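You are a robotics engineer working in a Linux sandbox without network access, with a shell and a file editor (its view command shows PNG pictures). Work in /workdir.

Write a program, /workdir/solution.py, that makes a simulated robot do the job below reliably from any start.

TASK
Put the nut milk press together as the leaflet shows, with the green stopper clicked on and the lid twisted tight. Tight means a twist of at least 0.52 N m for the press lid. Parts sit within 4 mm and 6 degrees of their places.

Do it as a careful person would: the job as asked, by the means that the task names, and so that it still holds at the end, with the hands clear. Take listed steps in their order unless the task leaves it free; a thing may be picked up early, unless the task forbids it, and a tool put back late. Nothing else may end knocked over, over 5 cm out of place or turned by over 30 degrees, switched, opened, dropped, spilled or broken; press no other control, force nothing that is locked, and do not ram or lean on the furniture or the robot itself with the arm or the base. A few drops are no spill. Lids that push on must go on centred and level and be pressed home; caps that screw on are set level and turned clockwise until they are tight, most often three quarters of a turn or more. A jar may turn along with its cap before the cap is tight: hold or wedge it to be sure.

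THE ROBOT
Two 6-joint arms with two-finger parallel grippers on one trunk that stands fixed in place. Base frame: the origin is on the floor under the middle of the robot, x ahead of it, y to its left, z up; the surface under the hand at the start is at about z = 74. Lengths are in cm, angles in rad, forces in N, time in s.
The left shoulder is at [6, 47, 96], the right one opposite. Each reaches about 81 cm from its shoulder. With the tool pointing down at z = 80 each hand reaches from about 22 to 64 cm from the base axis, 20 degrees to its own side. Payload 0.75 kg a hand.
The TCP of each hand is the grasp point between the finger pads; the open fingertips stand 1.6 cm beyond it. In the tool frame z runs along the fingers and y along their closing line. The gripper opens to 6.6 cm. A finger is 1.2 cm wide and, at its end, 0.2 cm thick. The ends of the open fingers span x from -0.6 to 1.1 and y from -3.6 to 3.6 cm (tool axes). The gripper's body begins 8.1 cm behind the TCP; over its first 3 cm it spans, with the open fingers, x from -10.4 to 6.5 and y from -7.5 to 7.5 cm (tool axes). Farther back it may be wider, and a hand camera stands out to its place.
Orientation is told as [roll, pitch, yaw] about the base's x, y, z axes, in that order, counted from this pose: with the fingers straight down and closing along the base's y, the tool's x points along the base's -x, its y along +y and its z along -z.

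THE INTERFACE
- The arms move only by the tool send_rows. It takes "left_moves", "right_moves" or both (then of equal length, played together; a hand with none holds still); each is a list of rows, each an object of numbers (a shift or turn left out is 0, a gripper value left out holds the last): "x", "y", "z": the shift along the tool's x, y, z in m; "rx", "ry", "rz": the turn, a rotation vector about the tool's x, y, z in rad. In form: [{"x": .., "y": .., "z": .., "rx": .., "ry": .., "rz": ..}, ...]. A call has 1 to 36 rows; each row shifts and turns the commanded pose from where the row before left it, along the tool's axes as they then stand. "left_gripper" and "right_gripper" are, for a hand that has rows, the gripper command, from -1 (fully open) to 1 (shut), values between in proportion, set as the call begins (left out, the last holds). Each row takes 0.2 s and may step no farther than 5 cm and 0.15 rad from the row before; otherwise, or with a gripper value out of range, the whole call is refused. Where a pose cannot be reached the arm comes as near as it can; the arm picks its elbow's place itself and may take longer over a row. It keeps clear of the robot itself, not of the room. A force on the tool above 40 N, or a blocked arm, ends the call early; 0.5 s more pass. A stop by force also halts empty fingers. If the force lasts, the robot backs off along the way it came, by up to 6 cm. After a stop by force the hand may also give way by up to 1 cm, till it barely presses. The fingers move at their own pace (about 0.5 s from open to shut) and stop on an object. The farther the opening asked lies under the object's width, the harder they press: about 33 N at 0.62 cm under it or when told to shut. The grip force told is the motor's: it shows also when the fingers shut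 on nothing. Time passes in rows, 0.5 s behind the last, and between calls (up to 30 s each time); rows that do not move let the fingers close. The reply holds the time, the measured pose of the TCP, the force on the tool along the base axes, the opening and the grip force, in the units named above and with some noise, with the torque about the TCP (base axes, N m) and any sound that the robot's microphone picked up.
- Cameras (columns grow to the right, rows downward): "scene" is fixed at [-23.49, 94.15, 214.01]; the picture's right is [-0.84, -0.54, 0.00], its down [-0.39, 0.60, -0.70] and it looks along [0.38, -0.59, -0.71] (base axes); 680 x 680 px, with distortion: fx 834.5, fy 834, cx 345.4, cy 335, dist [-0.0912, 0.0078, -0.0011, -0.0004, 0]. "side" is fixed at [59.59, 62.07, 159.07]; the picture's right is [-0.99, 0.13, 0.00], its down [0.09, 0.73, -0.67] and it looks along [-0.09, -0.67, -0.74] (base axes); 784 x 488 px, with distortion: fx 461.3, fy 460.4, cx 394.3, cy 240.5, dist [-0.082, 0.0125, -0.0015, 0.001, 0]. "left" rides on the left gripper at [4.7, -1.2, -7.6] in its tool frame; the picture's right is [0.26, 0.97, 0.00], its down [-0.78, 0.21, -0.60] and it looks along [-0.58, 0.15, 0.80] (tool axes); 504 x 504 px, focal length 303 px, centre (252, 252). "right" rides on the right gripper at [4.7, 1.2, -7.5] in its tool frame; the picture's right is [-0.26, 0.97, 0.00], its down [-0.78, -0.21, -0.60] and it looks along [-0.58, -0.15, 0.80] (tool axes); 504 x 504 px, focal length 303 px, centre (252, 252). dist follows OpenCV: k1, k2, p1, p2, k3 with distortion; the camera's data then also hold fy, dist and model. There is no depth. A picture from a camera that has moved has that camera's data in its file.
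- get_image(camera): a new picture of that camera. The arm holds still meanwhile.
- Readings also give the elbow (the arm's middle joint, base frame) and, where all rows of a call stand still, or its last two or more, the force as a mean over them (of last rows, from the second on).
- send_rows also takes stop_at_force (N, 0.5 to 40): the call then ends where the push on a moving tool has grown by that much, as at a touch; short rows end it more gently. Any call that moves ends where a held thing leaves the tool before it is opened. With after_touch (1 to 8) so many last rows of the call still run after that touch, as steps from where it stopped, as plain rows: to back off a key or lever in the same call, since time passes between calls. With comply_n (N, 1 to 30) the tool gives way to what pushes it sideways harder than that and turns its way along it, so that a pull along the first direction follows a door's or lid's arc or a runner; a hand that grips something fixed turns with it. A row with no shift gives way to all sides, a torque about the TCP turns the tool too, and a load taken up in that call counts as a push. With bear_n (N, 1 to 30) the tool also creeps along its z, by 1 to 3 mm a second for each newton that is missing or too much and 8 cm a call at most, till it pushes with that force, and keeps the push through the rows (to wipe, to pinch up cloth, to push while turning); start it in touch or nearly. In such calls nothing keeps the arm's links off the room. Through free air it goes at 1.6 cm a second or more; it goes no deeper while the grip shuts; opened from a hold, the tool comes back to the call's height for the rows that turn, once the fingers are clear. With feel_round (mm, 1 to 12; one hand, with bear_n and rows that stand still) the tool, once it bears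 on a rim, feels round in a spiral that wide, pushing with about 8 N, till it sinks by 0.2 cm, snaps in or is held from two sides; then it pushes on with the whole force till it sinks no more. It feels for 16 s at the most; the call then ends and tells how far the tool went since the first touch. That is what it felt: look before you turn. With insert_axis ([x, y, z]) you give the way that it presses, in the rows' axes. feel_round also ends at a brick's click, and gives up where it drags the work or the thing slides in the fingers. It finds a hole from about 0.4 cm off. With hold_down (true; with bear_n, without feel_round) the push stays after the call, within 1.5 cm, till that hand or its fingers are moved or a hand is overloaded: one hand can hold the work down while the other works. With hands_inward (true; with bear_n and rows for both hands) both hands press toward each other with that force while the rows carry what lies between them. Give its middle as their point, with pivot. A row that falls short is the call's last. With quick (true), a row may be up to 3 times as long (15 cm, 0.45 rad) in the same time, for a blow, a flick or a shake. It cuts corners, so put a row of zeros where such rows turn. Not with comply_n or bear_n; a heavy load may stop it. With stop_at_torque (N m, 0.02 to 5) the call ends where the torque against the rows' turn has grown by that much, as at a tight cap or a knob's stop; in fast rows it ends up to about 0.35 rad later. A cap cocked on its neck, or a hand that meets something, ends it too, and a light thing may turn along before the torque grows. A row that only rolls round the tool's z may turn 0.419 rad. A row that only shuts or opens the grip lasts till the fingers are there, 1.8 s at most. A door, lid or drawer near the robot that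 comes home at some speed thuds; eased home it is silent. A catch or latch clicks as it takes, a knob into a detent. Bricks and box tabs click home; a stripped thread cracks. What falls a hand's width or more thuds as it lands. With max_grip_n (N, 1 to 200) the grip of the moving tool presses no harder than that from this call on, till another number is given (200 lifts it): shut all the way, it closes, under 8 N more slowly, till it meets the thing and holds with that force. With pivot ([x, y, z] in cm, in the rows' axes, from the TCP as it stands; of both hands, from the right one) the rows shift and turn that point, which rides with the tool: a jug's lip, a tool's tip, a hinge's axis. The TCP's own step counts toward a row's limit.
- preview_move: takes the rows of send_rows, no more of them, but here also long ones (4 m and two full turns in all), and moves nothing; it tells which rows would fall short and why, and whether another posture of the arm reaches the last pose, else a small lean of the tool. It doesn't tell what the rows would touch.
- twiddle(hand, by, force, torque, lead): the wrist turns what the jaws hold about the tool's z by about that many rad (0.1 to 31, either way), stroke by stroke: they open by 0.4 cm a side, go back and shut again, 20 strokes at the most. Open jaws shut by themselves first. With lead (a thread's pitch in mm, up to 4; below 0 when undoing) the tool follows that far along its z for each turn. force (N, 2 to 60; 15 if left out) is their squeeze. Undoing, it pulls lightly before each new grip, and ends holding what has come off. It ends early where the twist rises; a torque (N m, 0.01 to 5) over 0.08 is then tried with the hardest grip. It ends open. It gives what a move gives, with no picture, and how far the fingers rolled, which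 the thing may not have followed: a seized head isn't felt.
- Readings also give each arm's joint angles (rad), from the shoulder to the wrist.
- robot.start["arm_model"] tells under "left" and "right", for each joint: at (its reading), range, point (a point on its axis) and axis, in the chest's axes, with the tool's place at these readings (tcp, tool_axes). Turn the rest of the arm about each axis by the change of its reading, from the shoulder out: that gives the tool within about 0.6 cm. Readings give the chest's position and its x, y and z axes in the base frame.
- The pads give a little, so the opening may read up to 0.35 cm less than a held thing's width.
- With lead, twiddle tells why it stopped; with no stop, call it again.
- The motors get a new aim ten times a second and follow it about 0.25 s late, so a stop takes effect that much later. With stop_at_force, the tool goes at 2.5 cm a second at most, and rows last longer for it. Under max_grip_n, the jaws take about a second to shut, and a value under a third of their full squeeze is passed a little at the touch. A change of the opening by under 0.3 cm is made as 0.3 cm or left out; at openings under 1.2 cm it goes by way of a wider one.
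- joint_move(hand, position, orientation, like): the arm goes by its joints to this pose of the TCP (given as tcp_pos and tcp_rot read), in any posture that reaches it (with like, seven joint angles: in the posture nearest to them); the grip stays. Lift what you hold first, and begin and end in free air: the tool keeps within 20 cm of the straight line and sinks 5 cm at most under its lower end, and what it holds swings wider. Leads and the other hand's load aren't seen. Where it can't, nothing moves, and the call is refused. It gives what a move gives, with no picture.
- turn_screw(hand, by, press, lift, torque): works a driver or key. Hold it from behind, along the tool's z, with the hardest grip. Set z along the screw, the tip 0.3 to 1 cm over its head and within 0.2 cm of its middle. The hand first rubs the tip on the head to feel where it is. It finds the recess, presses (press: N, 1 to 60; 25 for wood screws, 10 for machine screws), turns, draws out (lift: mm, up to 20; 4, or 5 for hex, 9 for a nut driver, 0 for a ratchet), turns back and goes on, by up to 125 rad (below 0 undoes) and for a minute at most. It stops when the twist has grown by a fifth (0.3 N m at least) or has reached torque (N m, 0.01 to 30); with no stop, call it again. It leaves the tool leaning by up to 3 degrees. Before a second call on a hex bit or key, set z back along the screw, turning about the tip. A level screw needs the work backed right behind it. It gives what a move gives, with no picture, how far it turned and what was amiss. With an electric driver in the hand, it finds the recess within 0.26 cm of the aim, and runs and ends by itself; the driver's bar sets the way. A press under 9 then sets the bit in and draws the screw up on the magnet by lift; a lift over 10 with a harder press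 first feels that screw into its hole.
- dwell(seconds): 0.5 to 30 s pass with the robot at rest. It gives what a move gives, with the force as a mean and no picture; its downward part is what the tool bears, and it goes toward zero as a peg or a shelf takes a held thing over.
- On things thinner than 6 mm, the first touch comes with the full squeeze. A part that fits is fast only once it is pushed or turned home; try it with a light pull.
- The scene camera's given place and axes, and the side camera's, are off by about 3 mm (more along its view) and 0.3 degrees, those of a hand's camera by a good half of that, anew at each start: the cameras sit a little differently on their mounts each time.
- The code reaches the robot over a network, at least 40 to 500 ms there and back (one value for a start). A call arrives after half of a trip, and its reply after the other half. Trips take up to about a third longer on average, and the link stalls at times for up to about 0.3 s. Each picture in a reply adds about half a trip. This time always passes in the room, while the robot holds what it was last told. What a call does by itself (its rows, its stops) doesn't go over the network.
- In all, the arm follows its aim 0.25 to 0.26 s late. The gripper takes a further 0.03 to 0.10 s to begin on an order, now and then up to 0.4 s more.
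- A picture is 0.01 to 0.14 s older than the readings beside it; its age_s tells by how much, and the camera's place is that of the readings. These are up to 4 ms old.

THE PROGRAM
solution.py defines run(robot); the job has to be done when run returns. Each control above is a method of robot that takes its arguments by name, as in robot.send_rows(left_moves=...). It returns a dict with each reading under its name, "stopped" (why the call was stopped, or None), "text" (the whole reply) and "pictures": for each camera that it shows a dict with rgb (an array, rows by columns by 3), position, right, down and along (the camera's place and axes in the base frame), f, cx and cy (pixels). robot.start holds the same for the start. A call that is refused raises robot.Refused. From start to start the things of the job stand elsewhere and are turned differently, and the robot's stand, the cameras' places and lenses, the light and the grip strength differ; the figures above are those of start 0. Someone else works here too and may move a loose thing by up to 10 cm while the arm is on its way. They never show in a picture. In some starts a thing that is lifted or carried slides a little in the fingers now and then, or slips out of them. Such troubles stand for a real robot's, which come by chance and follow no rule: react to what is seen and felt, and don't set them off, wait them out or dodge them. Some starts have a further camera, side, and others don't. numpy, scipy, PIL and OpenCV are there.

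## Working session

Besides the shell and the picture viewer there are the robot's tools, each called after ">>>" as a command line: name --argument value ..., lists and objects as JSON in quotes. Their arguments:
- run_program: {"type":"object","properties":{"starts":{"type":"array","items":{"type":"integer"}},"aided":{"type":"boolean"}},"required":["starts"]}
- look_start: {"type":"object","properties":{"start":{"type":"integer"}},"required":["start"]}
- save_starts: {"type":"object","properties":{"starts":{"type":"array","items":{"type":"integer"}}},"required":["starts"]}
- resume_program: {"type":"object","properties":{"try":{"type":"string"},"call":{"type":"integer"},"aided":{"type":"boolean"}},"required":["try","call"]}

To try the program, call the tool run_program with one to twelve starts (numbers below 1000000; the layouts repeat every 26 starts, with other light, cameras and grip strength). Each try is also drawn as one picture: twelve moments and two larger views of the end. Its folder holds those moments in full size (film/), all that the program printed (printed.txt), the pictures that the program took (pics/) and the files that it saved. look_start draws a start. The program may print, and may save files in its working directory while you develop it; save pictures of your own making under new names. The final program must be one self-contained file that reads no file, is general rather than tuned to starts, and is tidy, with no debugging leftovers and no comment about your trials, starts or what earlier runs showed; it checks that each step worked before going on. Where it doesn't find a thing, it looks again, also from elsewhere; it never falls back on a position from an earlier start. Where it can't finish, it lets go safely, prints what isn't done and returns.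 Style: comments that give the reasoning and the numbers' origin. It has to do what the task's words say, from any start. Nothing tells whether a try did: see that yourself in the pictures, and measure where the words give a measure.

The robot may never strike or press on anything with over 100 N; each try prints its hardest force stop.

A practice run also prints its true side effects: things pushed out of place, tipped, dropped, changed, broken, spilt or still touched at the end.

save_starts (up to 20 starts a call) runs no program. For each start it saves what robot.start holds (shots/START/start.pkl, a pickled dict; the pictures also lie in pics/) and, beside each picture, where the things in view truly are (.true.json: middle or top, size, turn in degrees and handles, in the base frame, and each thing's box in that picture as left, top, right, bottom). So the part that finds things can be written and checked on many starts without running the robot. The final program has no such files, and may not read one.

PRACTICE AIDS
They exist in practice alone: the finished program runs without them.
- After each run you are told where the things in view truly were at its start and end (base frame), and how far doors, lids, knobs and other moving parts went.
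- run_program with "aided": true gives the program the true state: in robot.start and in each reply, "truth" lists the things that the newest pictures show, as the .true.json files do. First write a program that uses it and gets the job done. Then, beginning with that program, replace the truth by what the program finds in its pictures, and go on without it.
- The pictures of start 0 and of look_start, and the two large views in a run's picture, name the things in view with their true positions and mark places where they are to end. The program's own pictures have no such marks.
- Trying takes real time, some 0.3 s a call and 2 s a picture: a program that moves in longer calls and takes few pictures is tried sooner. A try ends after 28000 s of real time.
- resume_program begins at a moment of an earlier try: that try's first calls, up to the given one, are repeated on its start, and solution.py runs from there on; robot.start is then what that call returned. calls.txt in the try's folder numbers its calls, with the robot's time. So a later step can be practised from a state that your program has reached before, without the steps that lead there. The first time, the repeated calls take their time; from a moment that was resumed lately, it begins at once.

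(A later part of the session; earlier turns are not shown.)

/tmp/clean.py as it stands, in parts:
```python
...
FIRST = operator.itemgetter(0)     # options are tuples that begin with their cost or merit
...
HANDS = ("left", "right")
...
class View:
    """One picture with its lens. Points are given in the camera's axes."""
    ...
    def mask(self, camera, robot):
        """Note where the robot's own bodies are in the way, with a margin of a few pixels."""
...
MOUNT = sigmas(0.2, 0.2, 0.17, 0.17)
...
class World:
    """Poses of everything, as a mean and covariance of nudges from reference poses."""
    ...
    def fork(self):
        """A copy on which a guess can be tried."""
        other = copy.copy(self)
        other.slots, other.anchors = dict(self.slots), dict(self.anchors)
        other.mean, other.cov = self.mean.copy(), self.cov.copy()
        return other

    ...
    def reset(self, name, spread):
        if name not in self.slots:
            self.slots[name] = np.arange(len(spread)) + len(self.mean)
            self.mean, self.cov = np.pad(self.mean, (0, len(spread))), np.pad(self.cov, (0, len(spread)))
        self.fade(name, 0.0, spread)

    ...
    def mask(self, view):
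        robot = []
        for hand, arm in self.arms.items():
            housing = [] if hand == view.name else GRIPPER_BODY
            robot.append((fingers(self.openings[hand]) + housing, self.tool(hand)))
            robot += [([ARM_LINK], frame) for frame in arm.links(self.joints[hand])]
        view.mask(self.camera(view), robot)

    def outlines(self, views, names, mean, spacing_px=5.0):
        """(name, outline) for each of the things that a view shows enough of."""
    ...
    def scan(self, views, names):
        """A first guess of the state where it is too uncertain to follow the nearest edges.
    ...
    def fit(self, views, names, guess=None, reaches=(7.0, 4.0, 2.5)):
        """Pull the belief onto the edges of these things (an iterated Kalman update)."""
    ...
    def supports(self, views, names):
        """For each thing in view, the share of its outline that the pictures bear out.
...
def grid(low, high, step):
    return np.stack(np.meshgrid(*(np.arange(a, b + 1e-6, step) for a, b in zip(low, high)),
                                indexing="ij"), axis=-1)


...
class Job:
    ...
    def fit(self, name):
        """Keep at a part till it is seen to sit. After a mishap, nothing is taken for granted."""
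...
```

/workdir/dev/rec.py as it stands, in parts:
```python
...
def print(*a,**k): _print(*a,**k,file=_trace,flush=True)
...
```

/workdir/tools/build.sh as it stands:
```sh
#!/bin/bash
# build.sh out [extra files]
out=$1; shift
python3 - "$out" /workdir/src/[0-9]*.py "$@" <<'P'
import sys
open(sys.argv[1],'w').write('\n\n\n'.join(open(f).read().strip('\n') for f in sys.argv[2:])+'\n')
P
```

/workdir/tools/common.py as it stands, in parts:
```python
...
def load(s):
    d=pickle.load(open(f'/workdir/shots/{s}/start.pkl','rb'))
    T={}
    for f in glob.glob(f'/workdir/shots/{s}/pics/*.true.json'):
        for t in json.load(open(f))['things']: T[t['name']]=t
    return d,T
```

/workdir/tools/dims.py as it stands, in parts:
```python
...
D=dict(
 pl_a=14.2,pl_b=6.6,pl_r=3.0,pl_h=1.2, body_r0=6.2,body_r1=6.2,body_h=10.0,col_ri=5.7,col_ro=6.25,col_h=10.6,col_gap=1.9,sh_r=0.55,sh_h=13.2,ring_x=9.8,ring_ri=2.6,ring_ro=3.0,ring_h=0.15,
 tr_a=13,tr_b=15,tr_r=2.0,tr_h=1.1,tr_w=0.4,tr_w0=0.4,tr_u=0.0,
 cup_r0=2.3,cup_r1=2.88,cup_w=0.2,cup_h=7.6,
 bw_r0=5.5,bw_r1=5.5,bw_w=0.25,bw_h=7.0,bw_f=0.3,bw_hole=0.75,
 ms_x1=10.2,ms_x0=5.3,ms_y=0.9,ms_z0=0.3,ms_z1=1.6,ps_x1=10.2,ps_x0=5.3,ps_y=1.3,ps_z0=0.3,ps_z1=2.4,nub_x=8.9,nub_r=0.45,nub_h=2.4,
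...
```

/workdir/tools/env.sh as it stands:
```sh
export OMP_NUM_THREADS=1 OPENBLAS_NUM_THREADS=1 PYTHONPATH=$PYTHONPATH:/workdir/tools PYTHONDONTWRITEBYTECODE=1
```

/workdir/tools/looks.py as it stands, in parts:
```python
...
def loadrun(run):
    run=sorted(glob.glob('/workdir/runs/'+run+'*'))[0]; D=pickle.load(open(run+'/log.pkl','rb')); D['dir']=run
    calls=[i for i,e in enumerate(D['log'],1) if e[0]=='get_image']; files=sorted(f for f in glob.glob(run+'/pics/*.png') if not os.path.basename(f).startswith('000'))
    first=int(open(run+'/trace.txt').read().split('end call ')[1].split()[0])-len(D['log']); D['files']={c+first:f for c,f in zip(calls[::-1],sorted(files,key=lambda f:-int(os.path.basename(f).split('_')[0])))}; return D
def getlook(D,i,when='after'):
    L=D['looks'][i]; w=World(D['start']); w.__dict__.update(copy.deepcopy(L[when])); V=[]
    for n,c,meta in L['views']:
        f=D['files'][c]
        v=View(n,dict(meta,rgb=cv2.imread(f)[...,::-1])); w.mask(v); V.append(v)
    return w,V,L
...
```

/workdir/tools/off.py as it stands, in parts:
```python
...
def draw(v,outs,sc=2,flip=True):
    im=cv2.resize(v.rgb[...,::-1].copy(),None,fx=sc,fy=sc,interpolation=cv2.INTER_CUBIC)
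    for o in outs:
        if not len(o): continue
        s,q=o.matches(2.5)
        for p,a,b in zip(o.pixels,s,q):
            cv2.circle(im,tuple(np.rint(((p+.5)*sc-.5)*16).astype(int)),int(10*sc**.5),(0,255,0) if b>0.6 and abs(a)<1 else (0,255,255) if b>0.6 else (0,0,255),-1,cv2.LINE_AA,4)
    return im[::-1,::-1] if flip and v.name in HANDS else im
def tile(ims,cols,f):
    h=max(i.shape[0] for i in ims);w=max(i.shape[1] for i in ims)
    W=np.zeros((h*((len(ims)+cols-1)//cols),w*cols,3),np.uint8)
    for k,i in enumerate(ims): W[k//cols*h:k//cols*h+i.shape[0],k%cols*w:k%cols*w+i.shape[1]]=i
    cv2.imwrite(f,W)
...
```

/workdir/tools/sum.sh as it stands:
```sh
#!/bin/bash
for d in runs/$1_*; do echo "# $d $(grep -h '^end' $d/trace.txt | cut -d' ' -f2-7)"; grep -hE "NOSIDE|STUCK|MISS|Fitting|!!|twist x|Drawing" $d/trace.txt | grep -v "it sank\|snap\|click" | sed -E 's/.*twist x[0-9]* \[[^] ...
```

```bash
cd /workdir && cp solution.py dev/fallback_028.py && ls runs/028_start266 && ls runs/028_start266/pics | wc -l && head -c 600 runs/028_start266/calls.txt; cat tools/calls.py | head -40; cat tools/looks.py | head -50
```

```text
calls.txt
film
film.png
pics
printed.txt
solution.py
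426
1 2.3 s send_rows
2 6.2 s send_rows
3 6.4 s get_image
4 6.8 s get_image
5 7.2 s get_image
6 7.5 s get_image
7 12.9 s send_rows
8 13.1 s get_image
9 16.4 s send_rows
10 16.6 s get_image
11 22.1 s send_rows
12 22.3 s get_image
13 25.7 s send_rows
14 25.9 s get_image
15 51.9 s get_image
16 52.2 s get_image
17 57.4 s send_rows
18 57.5 s get_image
19 59.0 s send_rows
20 60.4 s send_rows
21 60.6 s get_image
22 62.7 s send_rows
23 65.0 s send_rows
24 67.3 s send_rows
25 69.0 s send_rows
26 70.3 s send_rows
27 70.5 s get_image
28 75.8 s send_rows
29 79.0 s send_rows
30 79.2 s get_image
31 79.5 s get_ifrom looks import *
D=loadrun(sys.argv[1]); first=int(open(D['dir']+'/trace.txt').read().split('end call ')[1].split()[0])-len(D['log'])
for i,(k,a,r) in enumerate(D['log'],first+1):
    if int(sys.argv[2])<=i<=int(sys.argv[3]):
        if k=='get_image':
            T=[(t['centre'],t['yaw'],t['tilt']) for t in r.get('truth',[]) if NM.get(t['name']) in sys.argv[4:]]
            if T: print(i,'  pic',a['camera'],T)
            continue
        h='left' if 'left_moves' in a else 'right'; T=read_pose(r,h)
        print(i,h[0],len(a[h+'_moves']),np.array(r[h+'_tcp_pos']),(np.array(r[h+'_tcp_rot'])/DEG).round(1),'F',np.array(r[h+'_force']),'w',r[h+'_gripper_width'],*[f'{x}={np.round(y,2)}' for x,y in a.items() if 'moves' not in x and 'axis' not in x])
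from off import *
import os
def loadrun(run):
    run=sorted(glob.glob('/workdir/runs/'+run+'*'))[0]; D=pickle.load(open(run+'/log.pkl','rb')); D['dir']=run
    calls=[i for i,e in enumerate(D['log'],1) if e[0]=='get_image']; files=sorted(f for f in glob.glob(run+'/pics/*.png') if not os.path.basename(f).startswith('000'))
    first=int(open(run+'/trace.txt').read().split('end call ')[1].split()[0])-len(D['log']); D['files']={c+first:f for c,f in zip(calls[::-1],sorted(files,key=lambda f:-int(os.path.basename(f).split('_')[0])))}; return D
def getlook(D,i,when='after'):
    L=D['looks'][i]; w=World(D['start']); w.__dict__.update(copy.deepcopy(L[when])); V=[]
    for n,c,meta in L['views']:
        f=D['files'][c]
        v=View(n,dict(meta,rgb=cv2.imread(f)[...,::-1])); w.mask(v); V.append(v)
    return w,V,L
if __name__=='__main__':
    D=loadrun(sys.argv[1]); ims=[]; sc=float(os.environ.get('SC',1))
    for i in sys.argv[2:]:
        w,V,L=getlook(D,int(i.rstrip('b')),'before' if i.endswith('b') else 'after')
        for v in V: ims.append(draw(v,[] if os.environ.get('RAW') else [o for n,o in w.outlines([v],[*w.anchors,*HANDS],w.mean)],sc))
    tile(ims,min(len(ims),int(os.environ.get('COLS',3))),'/tmp/o.png')
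```

View /workdir/runs/028_start266/film.png

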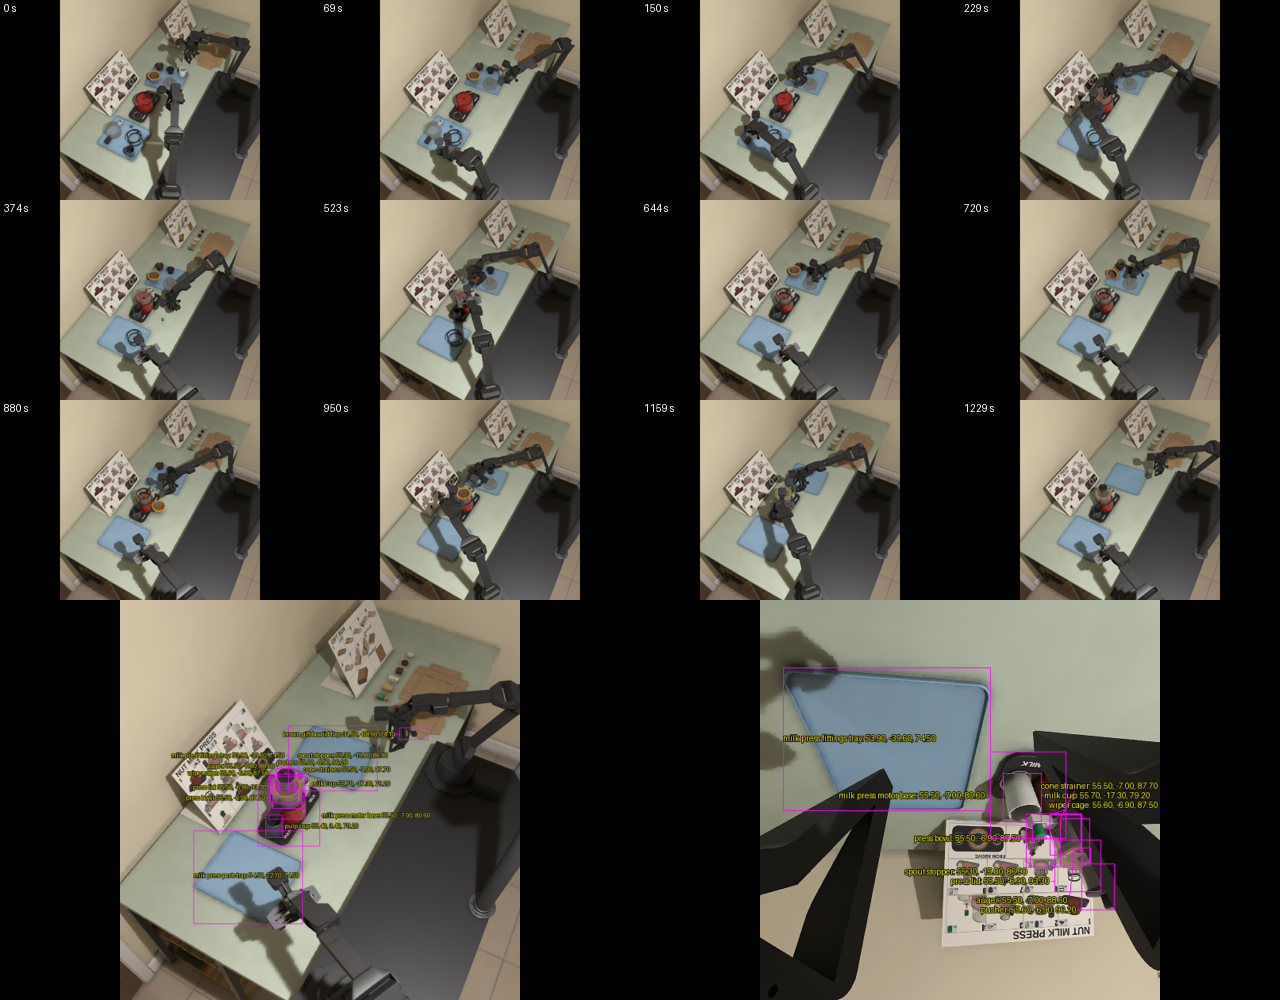

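```bash
cd /workdir && tools/build.sh solution.py dev/rec.py && cat dev/cfg.json
```

```text
{}
```

>>> run_program --starts '[266,270]' --aided true

```text
start 266: the program ran to its end; ended at 1040 s after 589 calls; force stops 0; side effects: none; picture: runs/029_start266/film.png
truly, at the start (base frame, cm): milk cup middle [44.1, -49.0, 78.2], turned -85.0 degrees; pulp cup middle [43.8, 30.9, 78.2], turned -89.0 degrees; press bowl middle [63.0, 22.8, 77.9], turned -89.0 degrees; wiper cage middle [47.1, 20.5, 77.4], turned -89.0 degrees; cone strainer middle [61.8, -32.9, 77.6], turned -85.0 degrees; auger middle [64.0, -46.3, 78.1], turned -85.0 degrees; pusher middle [54.0, -47.2, 77.7], turned -85.0 degrees; spout stopper middle [54.7, 13.1, 75.5], turned -89.0 degrees; press lid middle [48.4, -35.1, 77.8], turned -85.0 degrees; milk press motor base middle [55.5, -7.0, 80.6], turned -90.0 degrees; milk press fittings tray middle [53.8, -39.6, 74.5], turned -85.0 degrees; milk press parts tray middle [54.5, 22.6, 74.5], turned -89.0 degrees
truly, at the end (base frame, cm): milk cup middle [55.7, -17.3, 79.2], turned -25.0 degrees; pulp cup middle [55.3, 3.5, 79.2], turned -72.0 degrees; press bowl middle [55.6, -6.9, 87.5], turned -91.0 degrees; wiper cage middle [55.6, -7.0, 87.5], turned -93.0 degrees; cone strainer middle [55.6, -7.0, 87.7], turned 3.0 degrees; auger middle [55.5, -7.0, 88.6], turned -31.0 degrees; pusher middle [55.6, -6.9, 96.2], turned 7.0 degrees; spout stopper middle [55.4, -15.8, 86.9], turned -136.0 degrees; press lid middle [55.6, -6.9, 93.3], turned -126.0 degrees; milk press fittings tray middle [53.9, -39.7, 74.5], turned -85.0 degrees; milk press parts tray middle [54.5, 22.6, 74.5], turned -89.0 degrees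; brown gift box lid flap middle [31.5, -68.9, 74.1], turned to 0.0 degrees (shut 90.0, open 0.0); milk press motor base middle [55.5, -7.0, 80.6], turned -90.0 degrees
truly, parts that move: brown gift box lid flap turns from 90 (shut) to 0 (open) degrees: 0 at the start, 0 to 0 on the way, 0 at the end; brown gift box right lid wing turns from 90 (shut) to 0 (open) degrees: 0 at the start, 0 to 0 on the way, 0 at the end; brown gift box lid turns from 90 (shut) to 0 (open) degrees: 0 at the start, 0 to 0 on the way, 0 at the end; brown gift box left lid wing turns from 90 (shut) to 0 (open) degrees: 0 at the start, 0 to 0 on the way, 0 at the end
done 9

start 270: the program ran to its end; ended at 857 s after 497 calls; force stops 0; side effects: none; picture: runs/029_start270/film.png
truly, at the start (base frame, cm): milk cup middle [41.6, -37.7, 78.2], turned -95.0 degrees; pulp cup middle [44.8, 41.1, 78.2], turned -91.0 degrees; press bowl middle [63.6, 32.2, 77.9], turned -91.0 degrees; wiper cage middle [47.6, 30.6, 77.4], turned -91.0 degrees; cone strainer middle [61.7, -24.7, 77.6], turned -95.0 degrees; auger middle [61.6, -38.3, 78.1], turned -95.0 degrees; pusher middle [51.6, -37.5, 77.7], turned -95.0 degrees; spout stopper middle [54.9, 22.9, 75.5], turned -91.0 degrees; press lid middle [48.1, -24.7, 77.8], turned -95.0 degrees; milk press motor base middle [55.5, 3.0, 80.6], turned -90.0 degrees; milk press fittings tray middle [52.7, -30.0, 74.5], turned -95.0 degrees
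truly, at the end (base frame, cm): milk cup middle [55.7, -7.4, 79.2], turned -19.0 degrees; pulp cup middle [55.6, 13.5, 79.2], turned -121.0 degrees; press bowl middle [55.5, 3.0, 87.5], turned -91.0 degrees; wiper cage middle [55.5, 3.0, 87.5], turned -89.0 degrees; cone strainer middle [55.5, 3.1, 87.7], turned -24.0 degrees; auger middle [55.5, 3.0, 88.6], turned -32.0 degrees; pusher middle [55.4, 3.0, 96.2], turned -6.0 degrees; spout stopper middle [55.3, -5.9, 86.9], turned -136.0 degrees; press lid middle [55.5, 3.0, 93.3], turned -136.0 degrees; brown gift box lid flap middle [31.5, -58.9, 74.1], turned to 0.0 degrees (shut 90.0, open 0.0); milk press fittings tray middle [52.7, -30.0, 74.5], turned -95.0 degrees; milk press parts tray middle [55.1, 32.4, 74.5], turned -91.0 degrees; brown gift box lid middle [31.5, -68.5, 74.1], turned to 0.0 degrees (shut 90.0, open 0.0); brown gift box left lid wing middle [21.5, -68.2, 74.1], turned to 0.0 degrees (shut 90.0, open 0.0); brown gift box right lid wing middle [41.5, -68.2, 74.1], turned to 0.0 degrees (shut 90.0, open 0.0)
truly, parts that move: brown gift box lid flap turns from 90 (shut) to 0 (open) degrees: 0 at the start, 0 to 0 on the way, 0 at the end; brown gift box lid turns from 90 (shut) to 0 (open) degrees: 0 at the start, 0 to 0 on the way, 0 at the end; brown gift box left lid wing turns from 90 (shut) to 0 (open) degrees: 0 at the start, 0 to 0 on the way, 0 at the end; brown gift box right lid wing turns from 90 (shut) to 0 (open) degrees: 0 at the start, 0 to 0 on the way, 0 at the end
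done 9
```

```bash
cd /workdir && tools/sum.sh 029; awk '/^== stopper/,/^== cage/' runs/029_start266/trace.txt | cut -c1-170 | head -48;  awk '/^== strainer/,/^== auger/' runs/029_start266/trace.txt | cut -c1-170 | head -36
```

```text
# runs/029_start266 call 589 t 1040 cpu 177
 !! call 232 ['the right went: [0.23, 0.23, 0.0]'] Fitting the strainer: the fingers missed the strainer. Fitting the strainer: the fingers missed the strainer. T0.65 T0.49 T0.74 T0.8 

# runs/029_start270 call 497 t 857 cpu 143
Fitting the auger: the fingers missed the auger. T0.49 T0.61 T0.39 T0.48 T0.44 T0.48 T0.78 T1.09 

== stopper call 124 t 223 cpu 51
 plan stopper: left cost 2.8 lean 10 last False
  [128 t230 L31] refine stopper 0.93 stopper: err [ 0.43 -0.16 -0.01] tilt 0.0/0 | 
  [131 t234 L32] refine stopper 0.89 stopper: err [ 0.49 -0.16 -0.02] tilt 0.0/0 | 
    [132] settle x1 [-0.06  0.02  0.06]
    [133] settle x1 [-0.06  0.02  0.02]
    [134] grip left 1.42 F 33.1
  [136 t241 L33] refine stopper 0.63 stopper: err [ 0.48 -0.34 -0.08] tilt 1.3/0 | 
  [139 t248 L34] refine stopper 0.64 stopper: err [ 0.33 -0.28 -0.13] tilt 1.2/2 | 
    [140] settle x1 [ 0.26  0.22 -0.08]
    [141] lower [0.08 0.02 0.03] [0.7, -1.2, 1.5] h -11.81
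 plan stopper: right cost 2.8 lean 10 last True
  [150 t266 L35] refine stopper 0.97 stopper: err [ 0.32 -0.1  -0.01] tilt 0.0/0 | 
  [153 t269 L36] refine stopper 0.81 stopper: err [ 0.37 -0.07 -0.03] tilt 0.0/0 | 
    [155] settle x2 [0.   0.13 0.18]
    [157] settle x2 [-0.02  0.06  0.13]
    [158] grip right 1.42 F 33.1
  [160 t281 L37] refine stopper 0.51 stopper: err [ 0.81  0.57 -1.62] tilt 10.7/1 | 
    [161] lower [0.13 0.1  0.03] [2.1, 1.5, 0.8] h -11.68
 plan stopper: right cost 2.9 lean 10 last True
  [169 t291 L38] refine stopper 0.97 stopper: err [ 0.3   0.03 -0.04] tilt 0.0/0 | 
  [172 t295 L39] refine stopper 0.84 stopper: err [ 0.34  0.02 -0.06] tilt 0.0/0 | 
    [174] settle x2 [ 0.03 -0.03  0.05]
    [176] settle x2 [-0.16 -0.1   0.17]
    [177] grip right 1.42 F 33.2
  [179 t306 L40] refine stopper 0.41 stopper: err [ 0.89  0.66 -1.59] tilt 9.8/0 | 
    [180] lower [-0.04 -0.04 -0.31] [2.7, 4.4, -2.2] h -12.05
  [186 t314 L41] search stopper 1.00 stopper: err [ 0.12 -0.01 -0.  ] tilt 0.0/0 | 
 plan stopper: right cost 2.7 lean 10 last True
  [188 t317 L42] refine stopper 0.97 stopper: err [ 0.23 -0.05 -0.01] tilt 0.0/0 | 
  [191 t320 L43] refine stopper 0.81 stopper: err [ 0.28 -0.03 -0.03] tilt 0.0/0 | 
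    [194] settle x3 [-0.03  0.02 -0.12]
    [195] settle x1 [-0.12 -0.2   0.2 ]
    [196] grip right 1.42 F 33.1
  [198 t332 L44] refine stopper 0.44 stopper: err [ 0.71  0.33 -1.11] tilt 14.6/0 | 
    [199] lower [ 0.06 -0.08 -0.01] [0.4, 1.0, 1.2] h -11.69
 plan stopper: right cost 2.9 lean 10 last True
  [207 t342 L45] refine stopper 0.97 stopper: err [ 0.24 -0.07 -0.04] tilt 0.0/0 | 
  [210 t345 L46] refine stopper 0.87 stopper: err [ 0.33 -0.05 -0.05] tilt 0.0/0 | 
    [212] settle x2 [0.04 0.08 0.1 ]
    [213] settle x1 [-0.1  -0.1   0.18]
    [214] grip right 1.42 F 32.8
  [216 t354 L47] refine stopper 0.52 stopper: err [ 0.37 -0.06 -0.04] tilt 0.4/1 | 
  [220 t364 L48] refine stopper 0.67 stopper: err [ 0.2  -0.34 -0.11] tilt 1.7/1 | bowl: err [ 0.2  -0.25  0.06] tilt 0.4/0 yaw -91.0/-90.0
    [221] settle x1 [-0.02 -0.04  0.08]
  [223 t369 L49] refine stopper 0.58 stopper: err [ 0.14 -0.38 -0.09] tilt 0.8/2 | bowl: err [ 0.2  -0.26  0.06] tilt 0.3/0 yaw -91.0/-90.0
    [224] grip left 0.00 F 23.9
  [226 t375 L50] refine bowl 0.58 bowl: err [ 0.21 -0.25  0.07] tilt 0.3/0 yaw -90.9/-90.0 | 
== strainer call 305 t 512 cpu 83
 plan strainer: right cost 0.7 lean 27 last True
  [309 t521 L65] refine strainer 0.57 strainer: err [ 0.18 -0.8   0.05] tilt 0.1/0 | 
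  [312 t524 L66] refine strainer 0.39 strainer: err [ 0.2  -0.89  0.07] tilt 0.1/0 | 
  [314 t524 L67] search strainer 0.00 strainer: err [ 0.2  -0.89  0.07] tilt 0.1/0 | 
    [318] settle x4 [-0.1  -0.11 -0.19]
    [320] settle x2 [-0.01 -0.25 -0.  ]
    [321] grip right 0.00 F 25.9
Fitting the strainer: the fingers missed the strainer.
  [334] align right [0.14 0.6  0.01 0.74 0.39 0.21 0.8 ]
  [334 t558 L68] search strainer 1.00 strainer: err [ 0.11 -0.76  0.01] tilt 0.0/0 | 
 plan strainer: right cost 0.7 lean 27 last True
  [338 t577 L69] refine strainer 0.57 strainer: err [ 0.1  -0.89  0.04] tilt 0.1/0 | 
  [341 t580 L70] refine strainer 0.44 strainer: err [ 0.13 -0.94  0.05] tilt 0.1/0 | 
    [345] settle x4 [ 0.1  -0.01 -0.1 ]
    [346] settle x1 [-0.19  0.14  0.05]
    [347] grip right 0.00 F 25.7
Fitting the strainer: the fingers missed the strainer.
  [357] align left [0.63]
  [359] align right [0.57]
  [364] align right [0.07 0.58 0.01 0.6  0.48 0.11 0.76]
  [364 t618 L71] search strainer 1.00 strainer: err [ 0.11 -0.82 -0.05] tilt 72.2/72 | 
 plan strainer: right cost 1.0 lean 42 last False
  [368 t639 L72] refine strainer 0.45 strainer: err [-0.24 -0.81 -0.08] tilt 72.4/72 | 
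  [371 t644 L73] refine strainer 0.63 strainer: err [-0.09 -0.77 -0.02] tilt 72.3/72 | 
    [373] settle x2 [0.06 0.08 0.12]
    [374] settle x1 [ 0.02  0.06 -0.06]
    [375] grip right 0.73 F 33.1
  [377 t656 L74] refine strainer 0.51 strainer: err [-0.2  -0.81  0.22] tilt 73.6/73 | 
  [380 t668 L75] refine strainer 0.39 strainer: err [-0.45  0.62  0.27] tilt 9.0/10 | 
    [381] settle x1 [0.   0.05 0.03]
    [382] lower [ 0.04 -0.1   0.22] [-0.5, -0.8, 4.6] h -10.31
  [388 t679 L76] search strainer 1.00 strainer: err [ 0.21 -0.23 -0.  ] tilt 0.0/0 | 
 plan strainer: right cost 0.7 lean 27 last True
  [390 t689 L77] refine strainer 0.66 strainer: err [ 0.42 -0.12  0.01] tilt 0.1/0 | 
  [393 t693 L78] refine strainer 0.63 strainer: err [ 0.4  -0.09  0.02] tilt 0.1/0 | 
```

```bash
cd /workdir && . tools/env.sh && cd tools && SC=0.8 COLS=3 python3 looks.py 029_start266 37 37b 47 65 66 70 && python3 calls.py 029_start266 309 330 strainer; awk '/^== auger/,/^== lid/' ../runs/029_start270/trace.txt | cut -c1-150 | head -16
```

```text
309   pic right [([61.8, -32.9, 77.6], -85.0, 0)]
310 r 1 [ 54.97 -29.39  85.75] [-25.8  -9.3  23.6] F [1.9 0.1 1.4] w 3.17 right_gripper=0.03
311 r 4 [ 61.22 -28.22  83.73] [-26.2 -10.1  23.3] F [-6.3 -3.4  0.5] w 3.17
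312   pic right [([61.8, -32.9, 77.6], -85.0, 0)]
313   pic scene [([61.8, -32.9, 77.6], -85.0, 0)]
314   pic side [([61.8, -32.9, 77.6], -85.0, 0)]
315 r 4 [ 61.52 -27.65  83.14] [-26.4 -11.2  23.7] F [-0.9  1.6  6.1] w 3.17
316 r 10 [ 61.22 -28.64  81.82] [-26.1  -9.1  23.3] F [0.5 1.  2.4] w 3.17
317 r 12 [ 61.21 -28.44  82.33] [-26.6  -9.8  23.2] F [0.5 0.1 0.8] w 3.17
318 r 11 [ 61.2  -28.33  82.19] [-26.5  -9.1  23.3] F [-3.3 -2.2  1. ] w 3.17
319 r 7 [ 61.02 -27.87  80.14] [-26.2  -9.4  23.8] F [-1.1  0.2  1.7] w 3.17
320 r 10 [ 61.24 -28.44  80.06] [-26.   -9.7  23.4] F [-0.8  0.6  1. ] w 3.17
321 r 1 [ 61.35 -28.49  80.  ] [-26.2 -10.   23.5] F [1.  0.3 0.3] w 0.0 right_gripper=1.0
322 l 1 [ 50.19  10.23 103.18] [ -2.2 -38.7 -77. ] F [-0.1  0.8 -0.8] w 6.57
323 l 1 [ 50.2   10.23 103.2 ] [ -2.2 -38.7 -77. ] F [-2.9  0.2 -0.9] w 6.57 left_gripper=-1.0
324 l 4 [ 50.24  10.24 107.15] [ -2.2 -38.4 -77.1] F [-3.5  1.9 -1.9] w 6.57
325 l 1 [ 50.25  10.24 107.17] [ -2.2 -38.4 -77.1] F [-3.7  1.4 -2.1] w 6.57 left_gripper=-1.0
326 r 2 [ 61.23 -28.64  79.89] [-26.4  -9.8  23.2] F [ 0.3 -0.7 -0.1] w 0.0
327 r 1 [ 61.23 -28.61  79.89] [-26.3  -9.7  23.3] F [ 1.1 -0.1 -0.4] w 1.19 right_gripper=0.64
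328 r 5 [ 61.38 -28.54  84.14] [-26.4 -10.2  22.9] F [ 0.5  0.1 -2.4] w 1.19
329 r 1 [ 61.41 -28.59  84.27] [-26.6 -10.3  23. ] F [ 1.4  1.2 -2.4] w 6.6 right_gripper=-1.0
330 l 14 [28.07 36.58 99.62] [ -0.9 -17.7 -23.9] F [ 2.2 -1.7  1.1] w 6.57
== auger call 252 t 429 cpu 76
 plan auger: right cost 5.3 lean 45 last True
  [256 t436 L52] refine auger 0.81 auger: err [0.07 0.02 0.03] tilt 0.0/0 | 
  [259 t439 L53] refine auger 0.72 auger: err [0.04 0.07 0.03] tilt 0.0/0 | 
    [260] settle x1 [0.06 0.05 0.11]
    [263] settle x3 [0.12 0.08 0.22]
    [264] grip right 0.00 F 25.9
Fitting the auger: the fingers missed the auger.
  [277] align right [0.3  0.58 0.   0.63]
  [277 t466 L54] search auger 1.00 auger: err [ 0.   -0.01  0.05] tilt 0.0/0 | 
 plan auger: right cost 5.3 lean 45 last True
  [281 t480 L55] refine auger 0.66 auger: err [ 0.05 -0.04  0.04] tilt 0.0/0 | 
  [284 t483 L56] refine auger 0.67 auger: err [ 0.07 -0.09  0.03] tilt 0.0/0 | 
    [285] settle x1 [ 0.    0.14 -0.04]
    [286] settle x1 [-0.06  0.02 -0.19]
    [287] grip right 1.49 F 33.1
```

View /tmp/o.png

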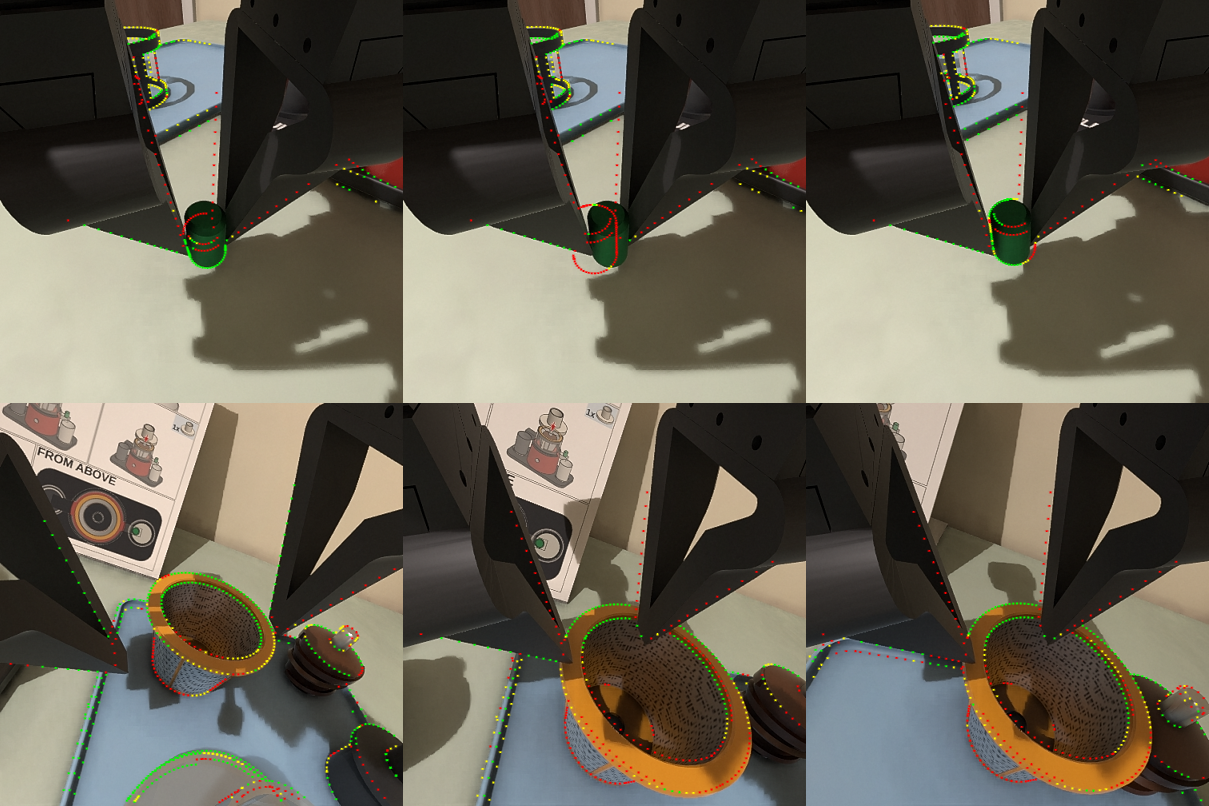

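```bash
cd /workdir && . tools/env.sh && cat tools/off.py | head -40; cat > tools/mounts.py <<'E'
from looks import *
# final mount estimate and mean finger support over all looks, for all logged runs
for run in sorted(glob.glob('/workdir/runs/*/log.pkl')):
    name=run.split('/')[-2]
    if name[:3]<sys.argv[1]: continue
    try: D=loadrun(name)
    except Exception as e: continue
    sup={h:[] for h in HANDS}
    for i in range(9,len(D['looks']),5):
        w,V,L=getlook(D,i)
        for k,v in w.supports(V,HANDS).items(): sup[k].append(v)
    print(name,*[f"{h[0]} {np.mean(sup[h]):.2f} {(w.mean[w.slots[h+' mount']]*[1,1,1,57,57,57]).round(2)}" for h in HANDS])
E
cd tools; timeout 550 python3 mounts.py 022 2>&1 | tail -50
```

```text
import sys,glob,pickle,json,time
sys.path.insert(0,'/workdir/tools')
import subprocess; subprocess.run(['/workdir/tools/build.sh','/tmp/sol_%d.py'%__import__('os').getpid()]); _f='/tmp/sol_%d.py'%__import__('os').getpid(); exec(compile(open(_f).read(),_f,'exec')); np.set_printoptions(suppress=True,linewidth=200,precision=2)
from dims import *
Box=box
NM={'milk cup':'milk cup','pulp cup':'pulp cup','press bowl':'bowl','wiper cage':'cage','cone strainer':'strainer','auger':'auger','pusher':'pusher','spout stopper':'stopper','press lid':'lid','milk press motor base':'base','milk press parts tray':'tray L','milk press fittings tray':'tray R'}
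def truthframes(things):
    return {NM[t['name']]:pose([*t['centre'][:2],t['foot_top_z'][0]],rot_z(t['yaw']*DEG)) for t in things if t['name'] in NM}
def mk(M,n): return M['tray' if n.startswith('tray') else n]
def fingermask(v):
    P=[[(0,0),(100,0),(165,275),(150,303),(0,225)],[(504,25),(485,45),(340,325),(342,352),(504,345)]]
    for p in P:
        p=np.array(p)
        if v.name=='right': p=np.c_[503-p[:,0],p[:,1]]
        m=np.zeros((504,504),np.uint8); cv2.fillPoly(m,[503-p],1); m=cv2.dilate(m,np.ones((9,9)))
        v.free[m>0]=0
def jac(v,cam,pw,nrm):
    p0=v.pixels(apply(inverse(cam),pw)); J=[]
    for k in range(6):
        e=np.zeros(6);e[k]=1e-4
        J.append(((v.pixels(apply(inverse(nudged(cam,e)),pw))-p0)*nrm).sum(1)/1e-4)
    return np.array(J).T
def draw(v,outs,sc=2,flip=True):
    im=cv2.resize(v.rgb[...,::-1].copy(),None,fx=sc,fy=sc,interpolation=cv2.INTER_CUBIC)
    for o in outs:
        if not len(o): continue
        s,q=o.matches(2.5)
        for p,a,b in zip(o.pixels,s,q):
            cv2.circle(im,tuple(np.rint(((p+.5)*sc-.5)*16).astype(int)),int(10*sc**.5),(0,255,0) if b>0.6 and abs(a)<1 else (0,255,255) if b>0.6 else (0,0,255),-1,cv2.LINE_AA,4)
    return im[::-1,::-1] if flip and v.name in HANDS else im
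def tile(ims,cols,f):
    h=max(i.shape[0] for i in ims);w=max(i.shape[1] for i in ims)
    W=np.zeros((h*((len(ims)+cols-1)//cols),w*cols,3),np.uint8)
    for k,i in enumerate(ims): W[k//cols*h:k//cols*h+i.shape[0],k%cols*w:k%cols*w+i.shape[1]]=i
    cv2.imwrite(f,W)
def outlines(v,cam,M,F,sp=5):
    B={n:(mk(M,n),f) for n,f in F.items()}
    return {n:o for n,b in B.items() for o in [Outline(v,cam,b,list(B.values()),sp)] if len(o)>3}
def localize(v,cam0,M,F,coarse=True,reaches=(14,10,7,5,3,2.5)):
    cam=cam0
numpy/_core/fromnumeric.py:3860: RuntimeWarning: Mean of empty slice.
  return _methods._mean(a, axis=axis, dtype=dtype,
numpy/_core/_methods.py:144: RuntimeWarning: invalid value encountered in scalar divide
  ret = ret.dtype.type(ret / rcount)
Traceback (most recent call last):
  File "/workdir/tools/mounts.py", line 12, in <module>
    print(name,*[f"{h[0]} {np.mean(sup[h]):.2f} {(w.mean[w.slots[h+' mount']]*[1,1,1,57,57,57]).round(2)}" for h in HANDS])
                                                  ^
NameError: name 'w' is not defined
```

```bash
cd /workdir && . tools/env.sh && cd tools; sed -i "s/^    sup=/    if len(D['looks'])<30: continue\n    sup=/" mounts.py; timeout 550 python3 mounts.py 020 2>&1 | sed 's/_start/ /' | tail -42
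```

```text
021 1 l 0.83 [-0.11 -0.2  -0.08 -0.06  0.06 -0.05] r 0.87 [-0.03  0.11  0.27  0.04  0.11  0.35]
021 10 l 0.88 [ 0.07 -0.14 -0.13 -0.06  0.13 -0.18] r 0.86 [0.03 0.09 0.06 0.26 0.1  0.08]
021 11 l 0.87 [ 0.04 -0.06 -0.32 -0.01  0.06 -0.27] r 0.76 [-0.23 -0.01  0.43  0.11  0.1   0.2 ]
021 12 l 0.87 [-0.3   0.05  0.08  0.05 -0.12 -0.17] r 0.86 [ 0.04 -0.13  0.15  0.31 -0.14  0.21]
021 13 l 0.87 [ 0.05  0.04 -0.1  -0.26 -0.02 -0.04] r 0.91 [ 0.16  0.01 -0.25  0.14  0.08 -0.03]
021 14 l 0.88 [-0.13  0.1   0.06 -0.15  0.12 -0.07] r 0.88 [ 0.1   0.08 -0.01  0.15  0.14  0.14]
021 15 l 0.88 [ 0.28 -0.03 -0.53  0.01 -0.04 -0.07] r 0.84 [-0.02 -0.07 -0.2  -0.05  0.07  0.07]
021 9 l 0.85 [ 0.18 -0.03 -0.16 -0.09  0.11 -0.32] r 0.87 [ 0.17 -0.    0.07  0.21  0.15  0.16]
025 112 l 0.88 [ 0.1  -0.09  0.08  0.03  0.16 -0.15] r 0.47 [ 0.03 -0.2   0.59 -0.14  0.29 -0.88]
025 113 l 0.88 [-0.    0.04 -0.24  0.01  0.03 -0.02] r 0.85 [-0.09 -0.05  0.65 -0.01 -0.12  0.04]
026 112 l 0.88 [ 0.1  -0.08  0.08  0.04  0.15 -0.14] r 0.51 [ 0.03 -0.21  0.57 -0.16  0.33 -0.94]
026 113 l 0.86 [-0.    0.03 -0.24 -0.02  0.02 -0.05] r 0.89 [-0.1  -0.05  0.65 -0.05 -0.07  0.04]
026 130 l 0.80 [ 0.21 -0.11 -0.35 -0.16 -0.04  0.15] r 0.90 [ 0.14 -0.13 -0.06  0.01 -0.01  0.06]
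026 132 l 0.89 [-0.15  0.09  0.17  0.   -0.   -0.06] r 0.82 [-0.06  0.18  0.32  0.07  0.01 -0.03]
026 135 l 0.87 [ 0.02 -0.02 -0.11 -0.04  0.21 -0.32] r 0.89 [-0.35 -0.02  0.43  0.2   0.03  0.03]
026 137 l 0.88 [-0.18  0.02  0.09 -0.07 -0.16 -0.01] r 0.86 [ 0.03 -0.3   0.03  0.19  0.    0.18]
027 113 l 0.86 [-0.    0.04 -0.24 -0.01  0.02 -0.02] r 0.81 [-0.1  -0.06  0.65 -0.07 -0.09  0.  ]
027 130 l 0.88 [ 0.21 -0.11 -0.34 -0.14 -0.05  0.17] r 0.86 [ 0.14 -0.14 -0.06 -0.   -0.02  0.03]
027 132 l 0.64 [-0.15  0.1   0.17  0.   -0.   -0.02] r 0.88 [-0.06  0.18  0.32  0.03  0.02 -0.05]
027 135 l 0.89 [ 0.03 -0.01 -0.12 -0.04  0.17 -0.26] r 0.87 [-0.35 -0.03  0.43  0.16 -0.02 -0.01]
029 266 l 0.85 [-0.02  0.   -0.11  0.05 -0.13 -0.67] r 0.44 [ 0.13 -0.24  0.63 -0.24  0.34 -0.53]
029 270 l 0.85 [-0.21 -0.02  0.25  0.04  0.22 -0.2 ] r 0.88 [-0.06 -0.09  0.17 -0.02  0.26  0.28]
```

```bash
cd /workdir && . tools/env.sh && cat > tools/mount0.py <<'E'
from looks import *
ims=[]
for run in sys.argv[1:]:
    D=loadrun(run); S=D['start']; w=World(S)
    v=View('right',S['pictures']['right']); w.mask(v)
    ims.append(draw(v,[o for n,o in w.outlines([v],HANDS,w.mean)],0.8))
    a=w.fork(); a.fit([v],[],reaches=(22.0,12.0,6.0,3.0))
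    print(run,'plain',a.supports([v],HANDS),(a.mean[a.slots['right mount']]*[1,1,1,57,57,57]).round(2))
    ims.append(draw(v,[o for n,o in a.outlines([v],HANDS,a.mean)],0.8))
    b=w.fork(); b.reset('right mount',MOUNT*2); b.fit([v],[],b.scan([v],HANDS))
    print(run,'scan',b.supports([v],HANDS),(b.mean[b.slots['right mount']]*[1,1,1,57,57,57]).round(2))
    ims.append(draw(v,[o for n,o in b.outlines([v],HANDS,b.mean)],0.8))
tile(ims,3,'/tmp/o.png')
E
cd tools; python3 mount0.py 029_start266 026_start112
```

```text
029_start266 plain {'right': np.float32(0.8181818)} [ 0.37  0.12 -0.2   0.01  0.04 -0.02]
029_start266 scan {'right': np.float32(0.8181818)} [ 0.38  0.12 -0.21  0.02  0.07 -0.03]
026_start112 plain {'right': np.float32(0.8148148)} [ 0.25  0.18 -0.16  0.02  0.05 -0.  ]
026_start112 scan {'right': np.float32(0.50980395)} [-0.3   0.36  0.62  0.03  0.04 -0.12]
```

View /tmp/o.png

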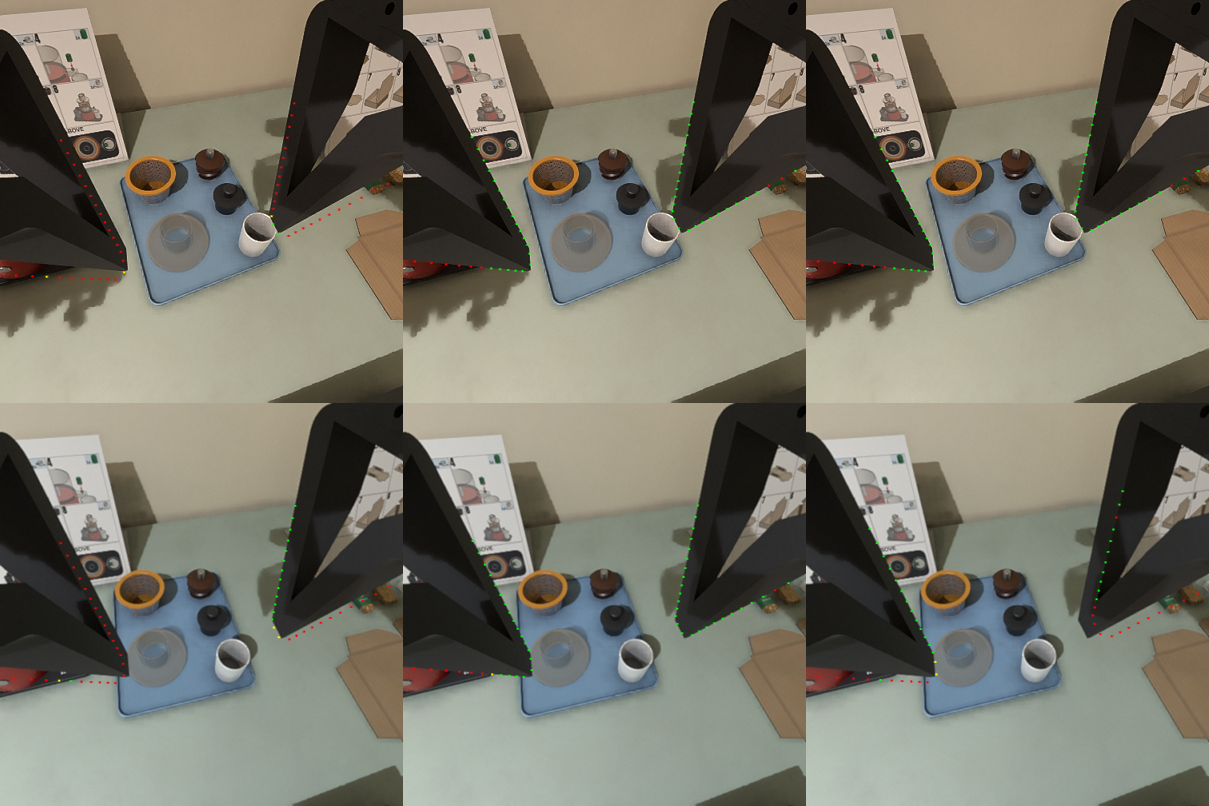

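```bash
cd /workdir && . tools/env.sh && cat tools/sub.py && ls runs/028_start266/pics | head -16 && cat runs/028_start266/pics/004_right.json | head -c 600; cat > tools/mount1.py <<'E'
from looks import *
def pic(f):
    m=json.load(open(f[:-4]+'.json')); return dict(m,rgb=cv2.imread(f)[...,::-1])
S0=loadrun('029_start266')['start']
seen=set()
for run in sorted(glob.glob('/workdir/runs/02[4-9]*')):
    k=run.split('_start')[1]
    if k in seen: continue
    seen.add(k); line=k
    for h in HANDS:
        fs=sorted(glob.glob(run+f'/pics/*_{h}.png'))[:4]; w=World(S0); V=[View(h,pic(f)) for f in fs]
        for v in V: w.mask(v)
        line+=f' | {h[0]}'
        for v in V:
            res=[]; t=time.time()
            for s in grid((-.3,)*3,(.3,)*3,.3).reshape(-1,3):
                a=w.fork(); g=a.mean.copy(); g[a.slots[h+' mount'][:3]]=s; a.fit([v],[],g,reaches=(9.,5.,3.))
                res.append((a.supports([v],[h])[h],a.mean[a.slots[h+' mount']][:3]))
            res.sort(key=FIRST); b=res[-1]; far=[r[0] for r in res if norm(r[1]-b[1])>.2]
            if v is V[0]: ref=b[1]
            line+=f' {b[0]:.2f}/{max(far+[0]):.2f}/{27-len(far)}'+('' if norm(b[1]-ref)<.15 else '!')
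    print(line,f'{time.time()-t:.1f}s',flush=True)
E
cd tools; timeout 560 python3 mount1.py
```

```text
def sub(f,a,b):
    f=f if '/' in f else __import__('glob').glob('/workdir/src/'+f+'*.py')[0]
    s=open(f).read(); assert s.count(a)==1,(f,s.count(a),a); open(f,'w').write(s.replace(a,b))
000_left.json
000_left.png
000_right.json
000_right.png
000_scene.json
000_scene.png
000_side.json
000_side.png
004_scene.json
004_scene.png
005_side.json
005_side.png
006_left.json
006_left.png
007_right.json
007_right.png
112 | l 0.83/0.50/21 0.89/0.62/15 0.92/0.68/9 0.79/0.66/9 | r 0.83/0.62/9 0.74/0.65/9 0.85/0.62/8 0.80/0.71/10 0.4s
63 | l 0.74/0.66/7 0.79/0.68/6 0.91/0.66/10 0.75/0.62/8 | r 0.89/0.67/14 0.96/0.67/14 0.81/0.63/11 0.79/0.73/11 0.4s
113 | l 0.81/0.68/7 0.87/0.58/6 0.91/0.64/9 0.83/0.66/5 | r 0.78/0.51/4 0.73/0.48/4 0.78/0.54/4 0.73/0.49/5 0.5s
130 | l 0.76/0.65/8 0.91/0.65/8 0.89/0.69/7 0.78/0.69/6 | r 0.91/0.69/12 0.76/0.64/13 0.81/0.63/10 0.80/0.63/12 0.5s
132 | l 0.62/0.40/11 0.88/0.49/12 0.88/0.67/10 0.83/0.57/10 | r 0.96/0.65/10 0.77/0.69/10 0.77/0.65/9 0.83/0.66/11 0.4s
135 | l 0.77/0.58/10 0.79/0.66/11 0.92/0.76/12 0.77/0.64/11 | r 0.88/0.60/11 0.94/0.72/10 0.78/0.58/7 0.82/0.55/6 0.4s
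137 | l 0.68/0.47/13 0.85/0.52/9 0.87/0.55/12 0.79/0.55/10 | r 0.87/0.65/9 0.75/0.49/8 0.85/0.65/8 0.77/0.52/5 0.5s
261 | l 0.89/0.56/14 0.77/0.60/16 0.96/0.68/17 0.70/0.58/15 | r 0.91/0.67/16 0.96/0.74/16 0.85/0.67/12 0.74/0.58/13 0.5s
263 | l 0.83/0.43/10 0.78/0.61/10 0.94/0.73/10 0.78/0.63/10 | r 0.87/0.66/17 0.96/0.73/14 0.83/0.60/11 0.81/0.60/12 0.4s
264 | l 0.85/0.63/11 0.77/0.48/9 0.87/0.57/10 0.77/0.63/7 | r 0.87/0.67/15 0.87/0.70/11 0.77/0.66/13 0.83/0.64/9 0.5s
266 | l 0.72/0.70/4 0.87/0.78/12! 0.80/0.74/3 0.84/0.70/2 | r 0.82/0.65/6 0.75/0.67/6 0.76/0.62/6 0.80/0.61/6 0.4s
270 | l 0.78/0.55/10 0.76/0.55/6 0.84/0.62/10 0.73/0.49/8 | r 0.81/0.68/13 0.92/0.66/14 0.77/0.57/10 0.68/0.64/1! 0.4s
272 | l 0.66/0.61/10 0.77/0.67/13 0.91/0.72/12 0.77/0.65/12 | r 0.91/0.70/16 0.91/0.68/17 0.75/0.58/9 0.77/0.64/10 0.4s
273 | l 0.83/0.43/17 0.91/0.54/13 0.89/0.56/14 0.89/0.58/9 | r 0.89/0.66/9 0.87/0.65/9 0.78/0.67/6 0.72/0.58/7 0.4s
274 | l 0.74/0.60/9 0.79/0.40/12 0.91/0.56/12 0.74/0.52/11 | r 0.90/0.66/13 0.92/0.68/16 0.81/0.64/9 0.73/0.66/8 0.4scat: runs/028_start266/pics/004_right.json: No such file or directory
```

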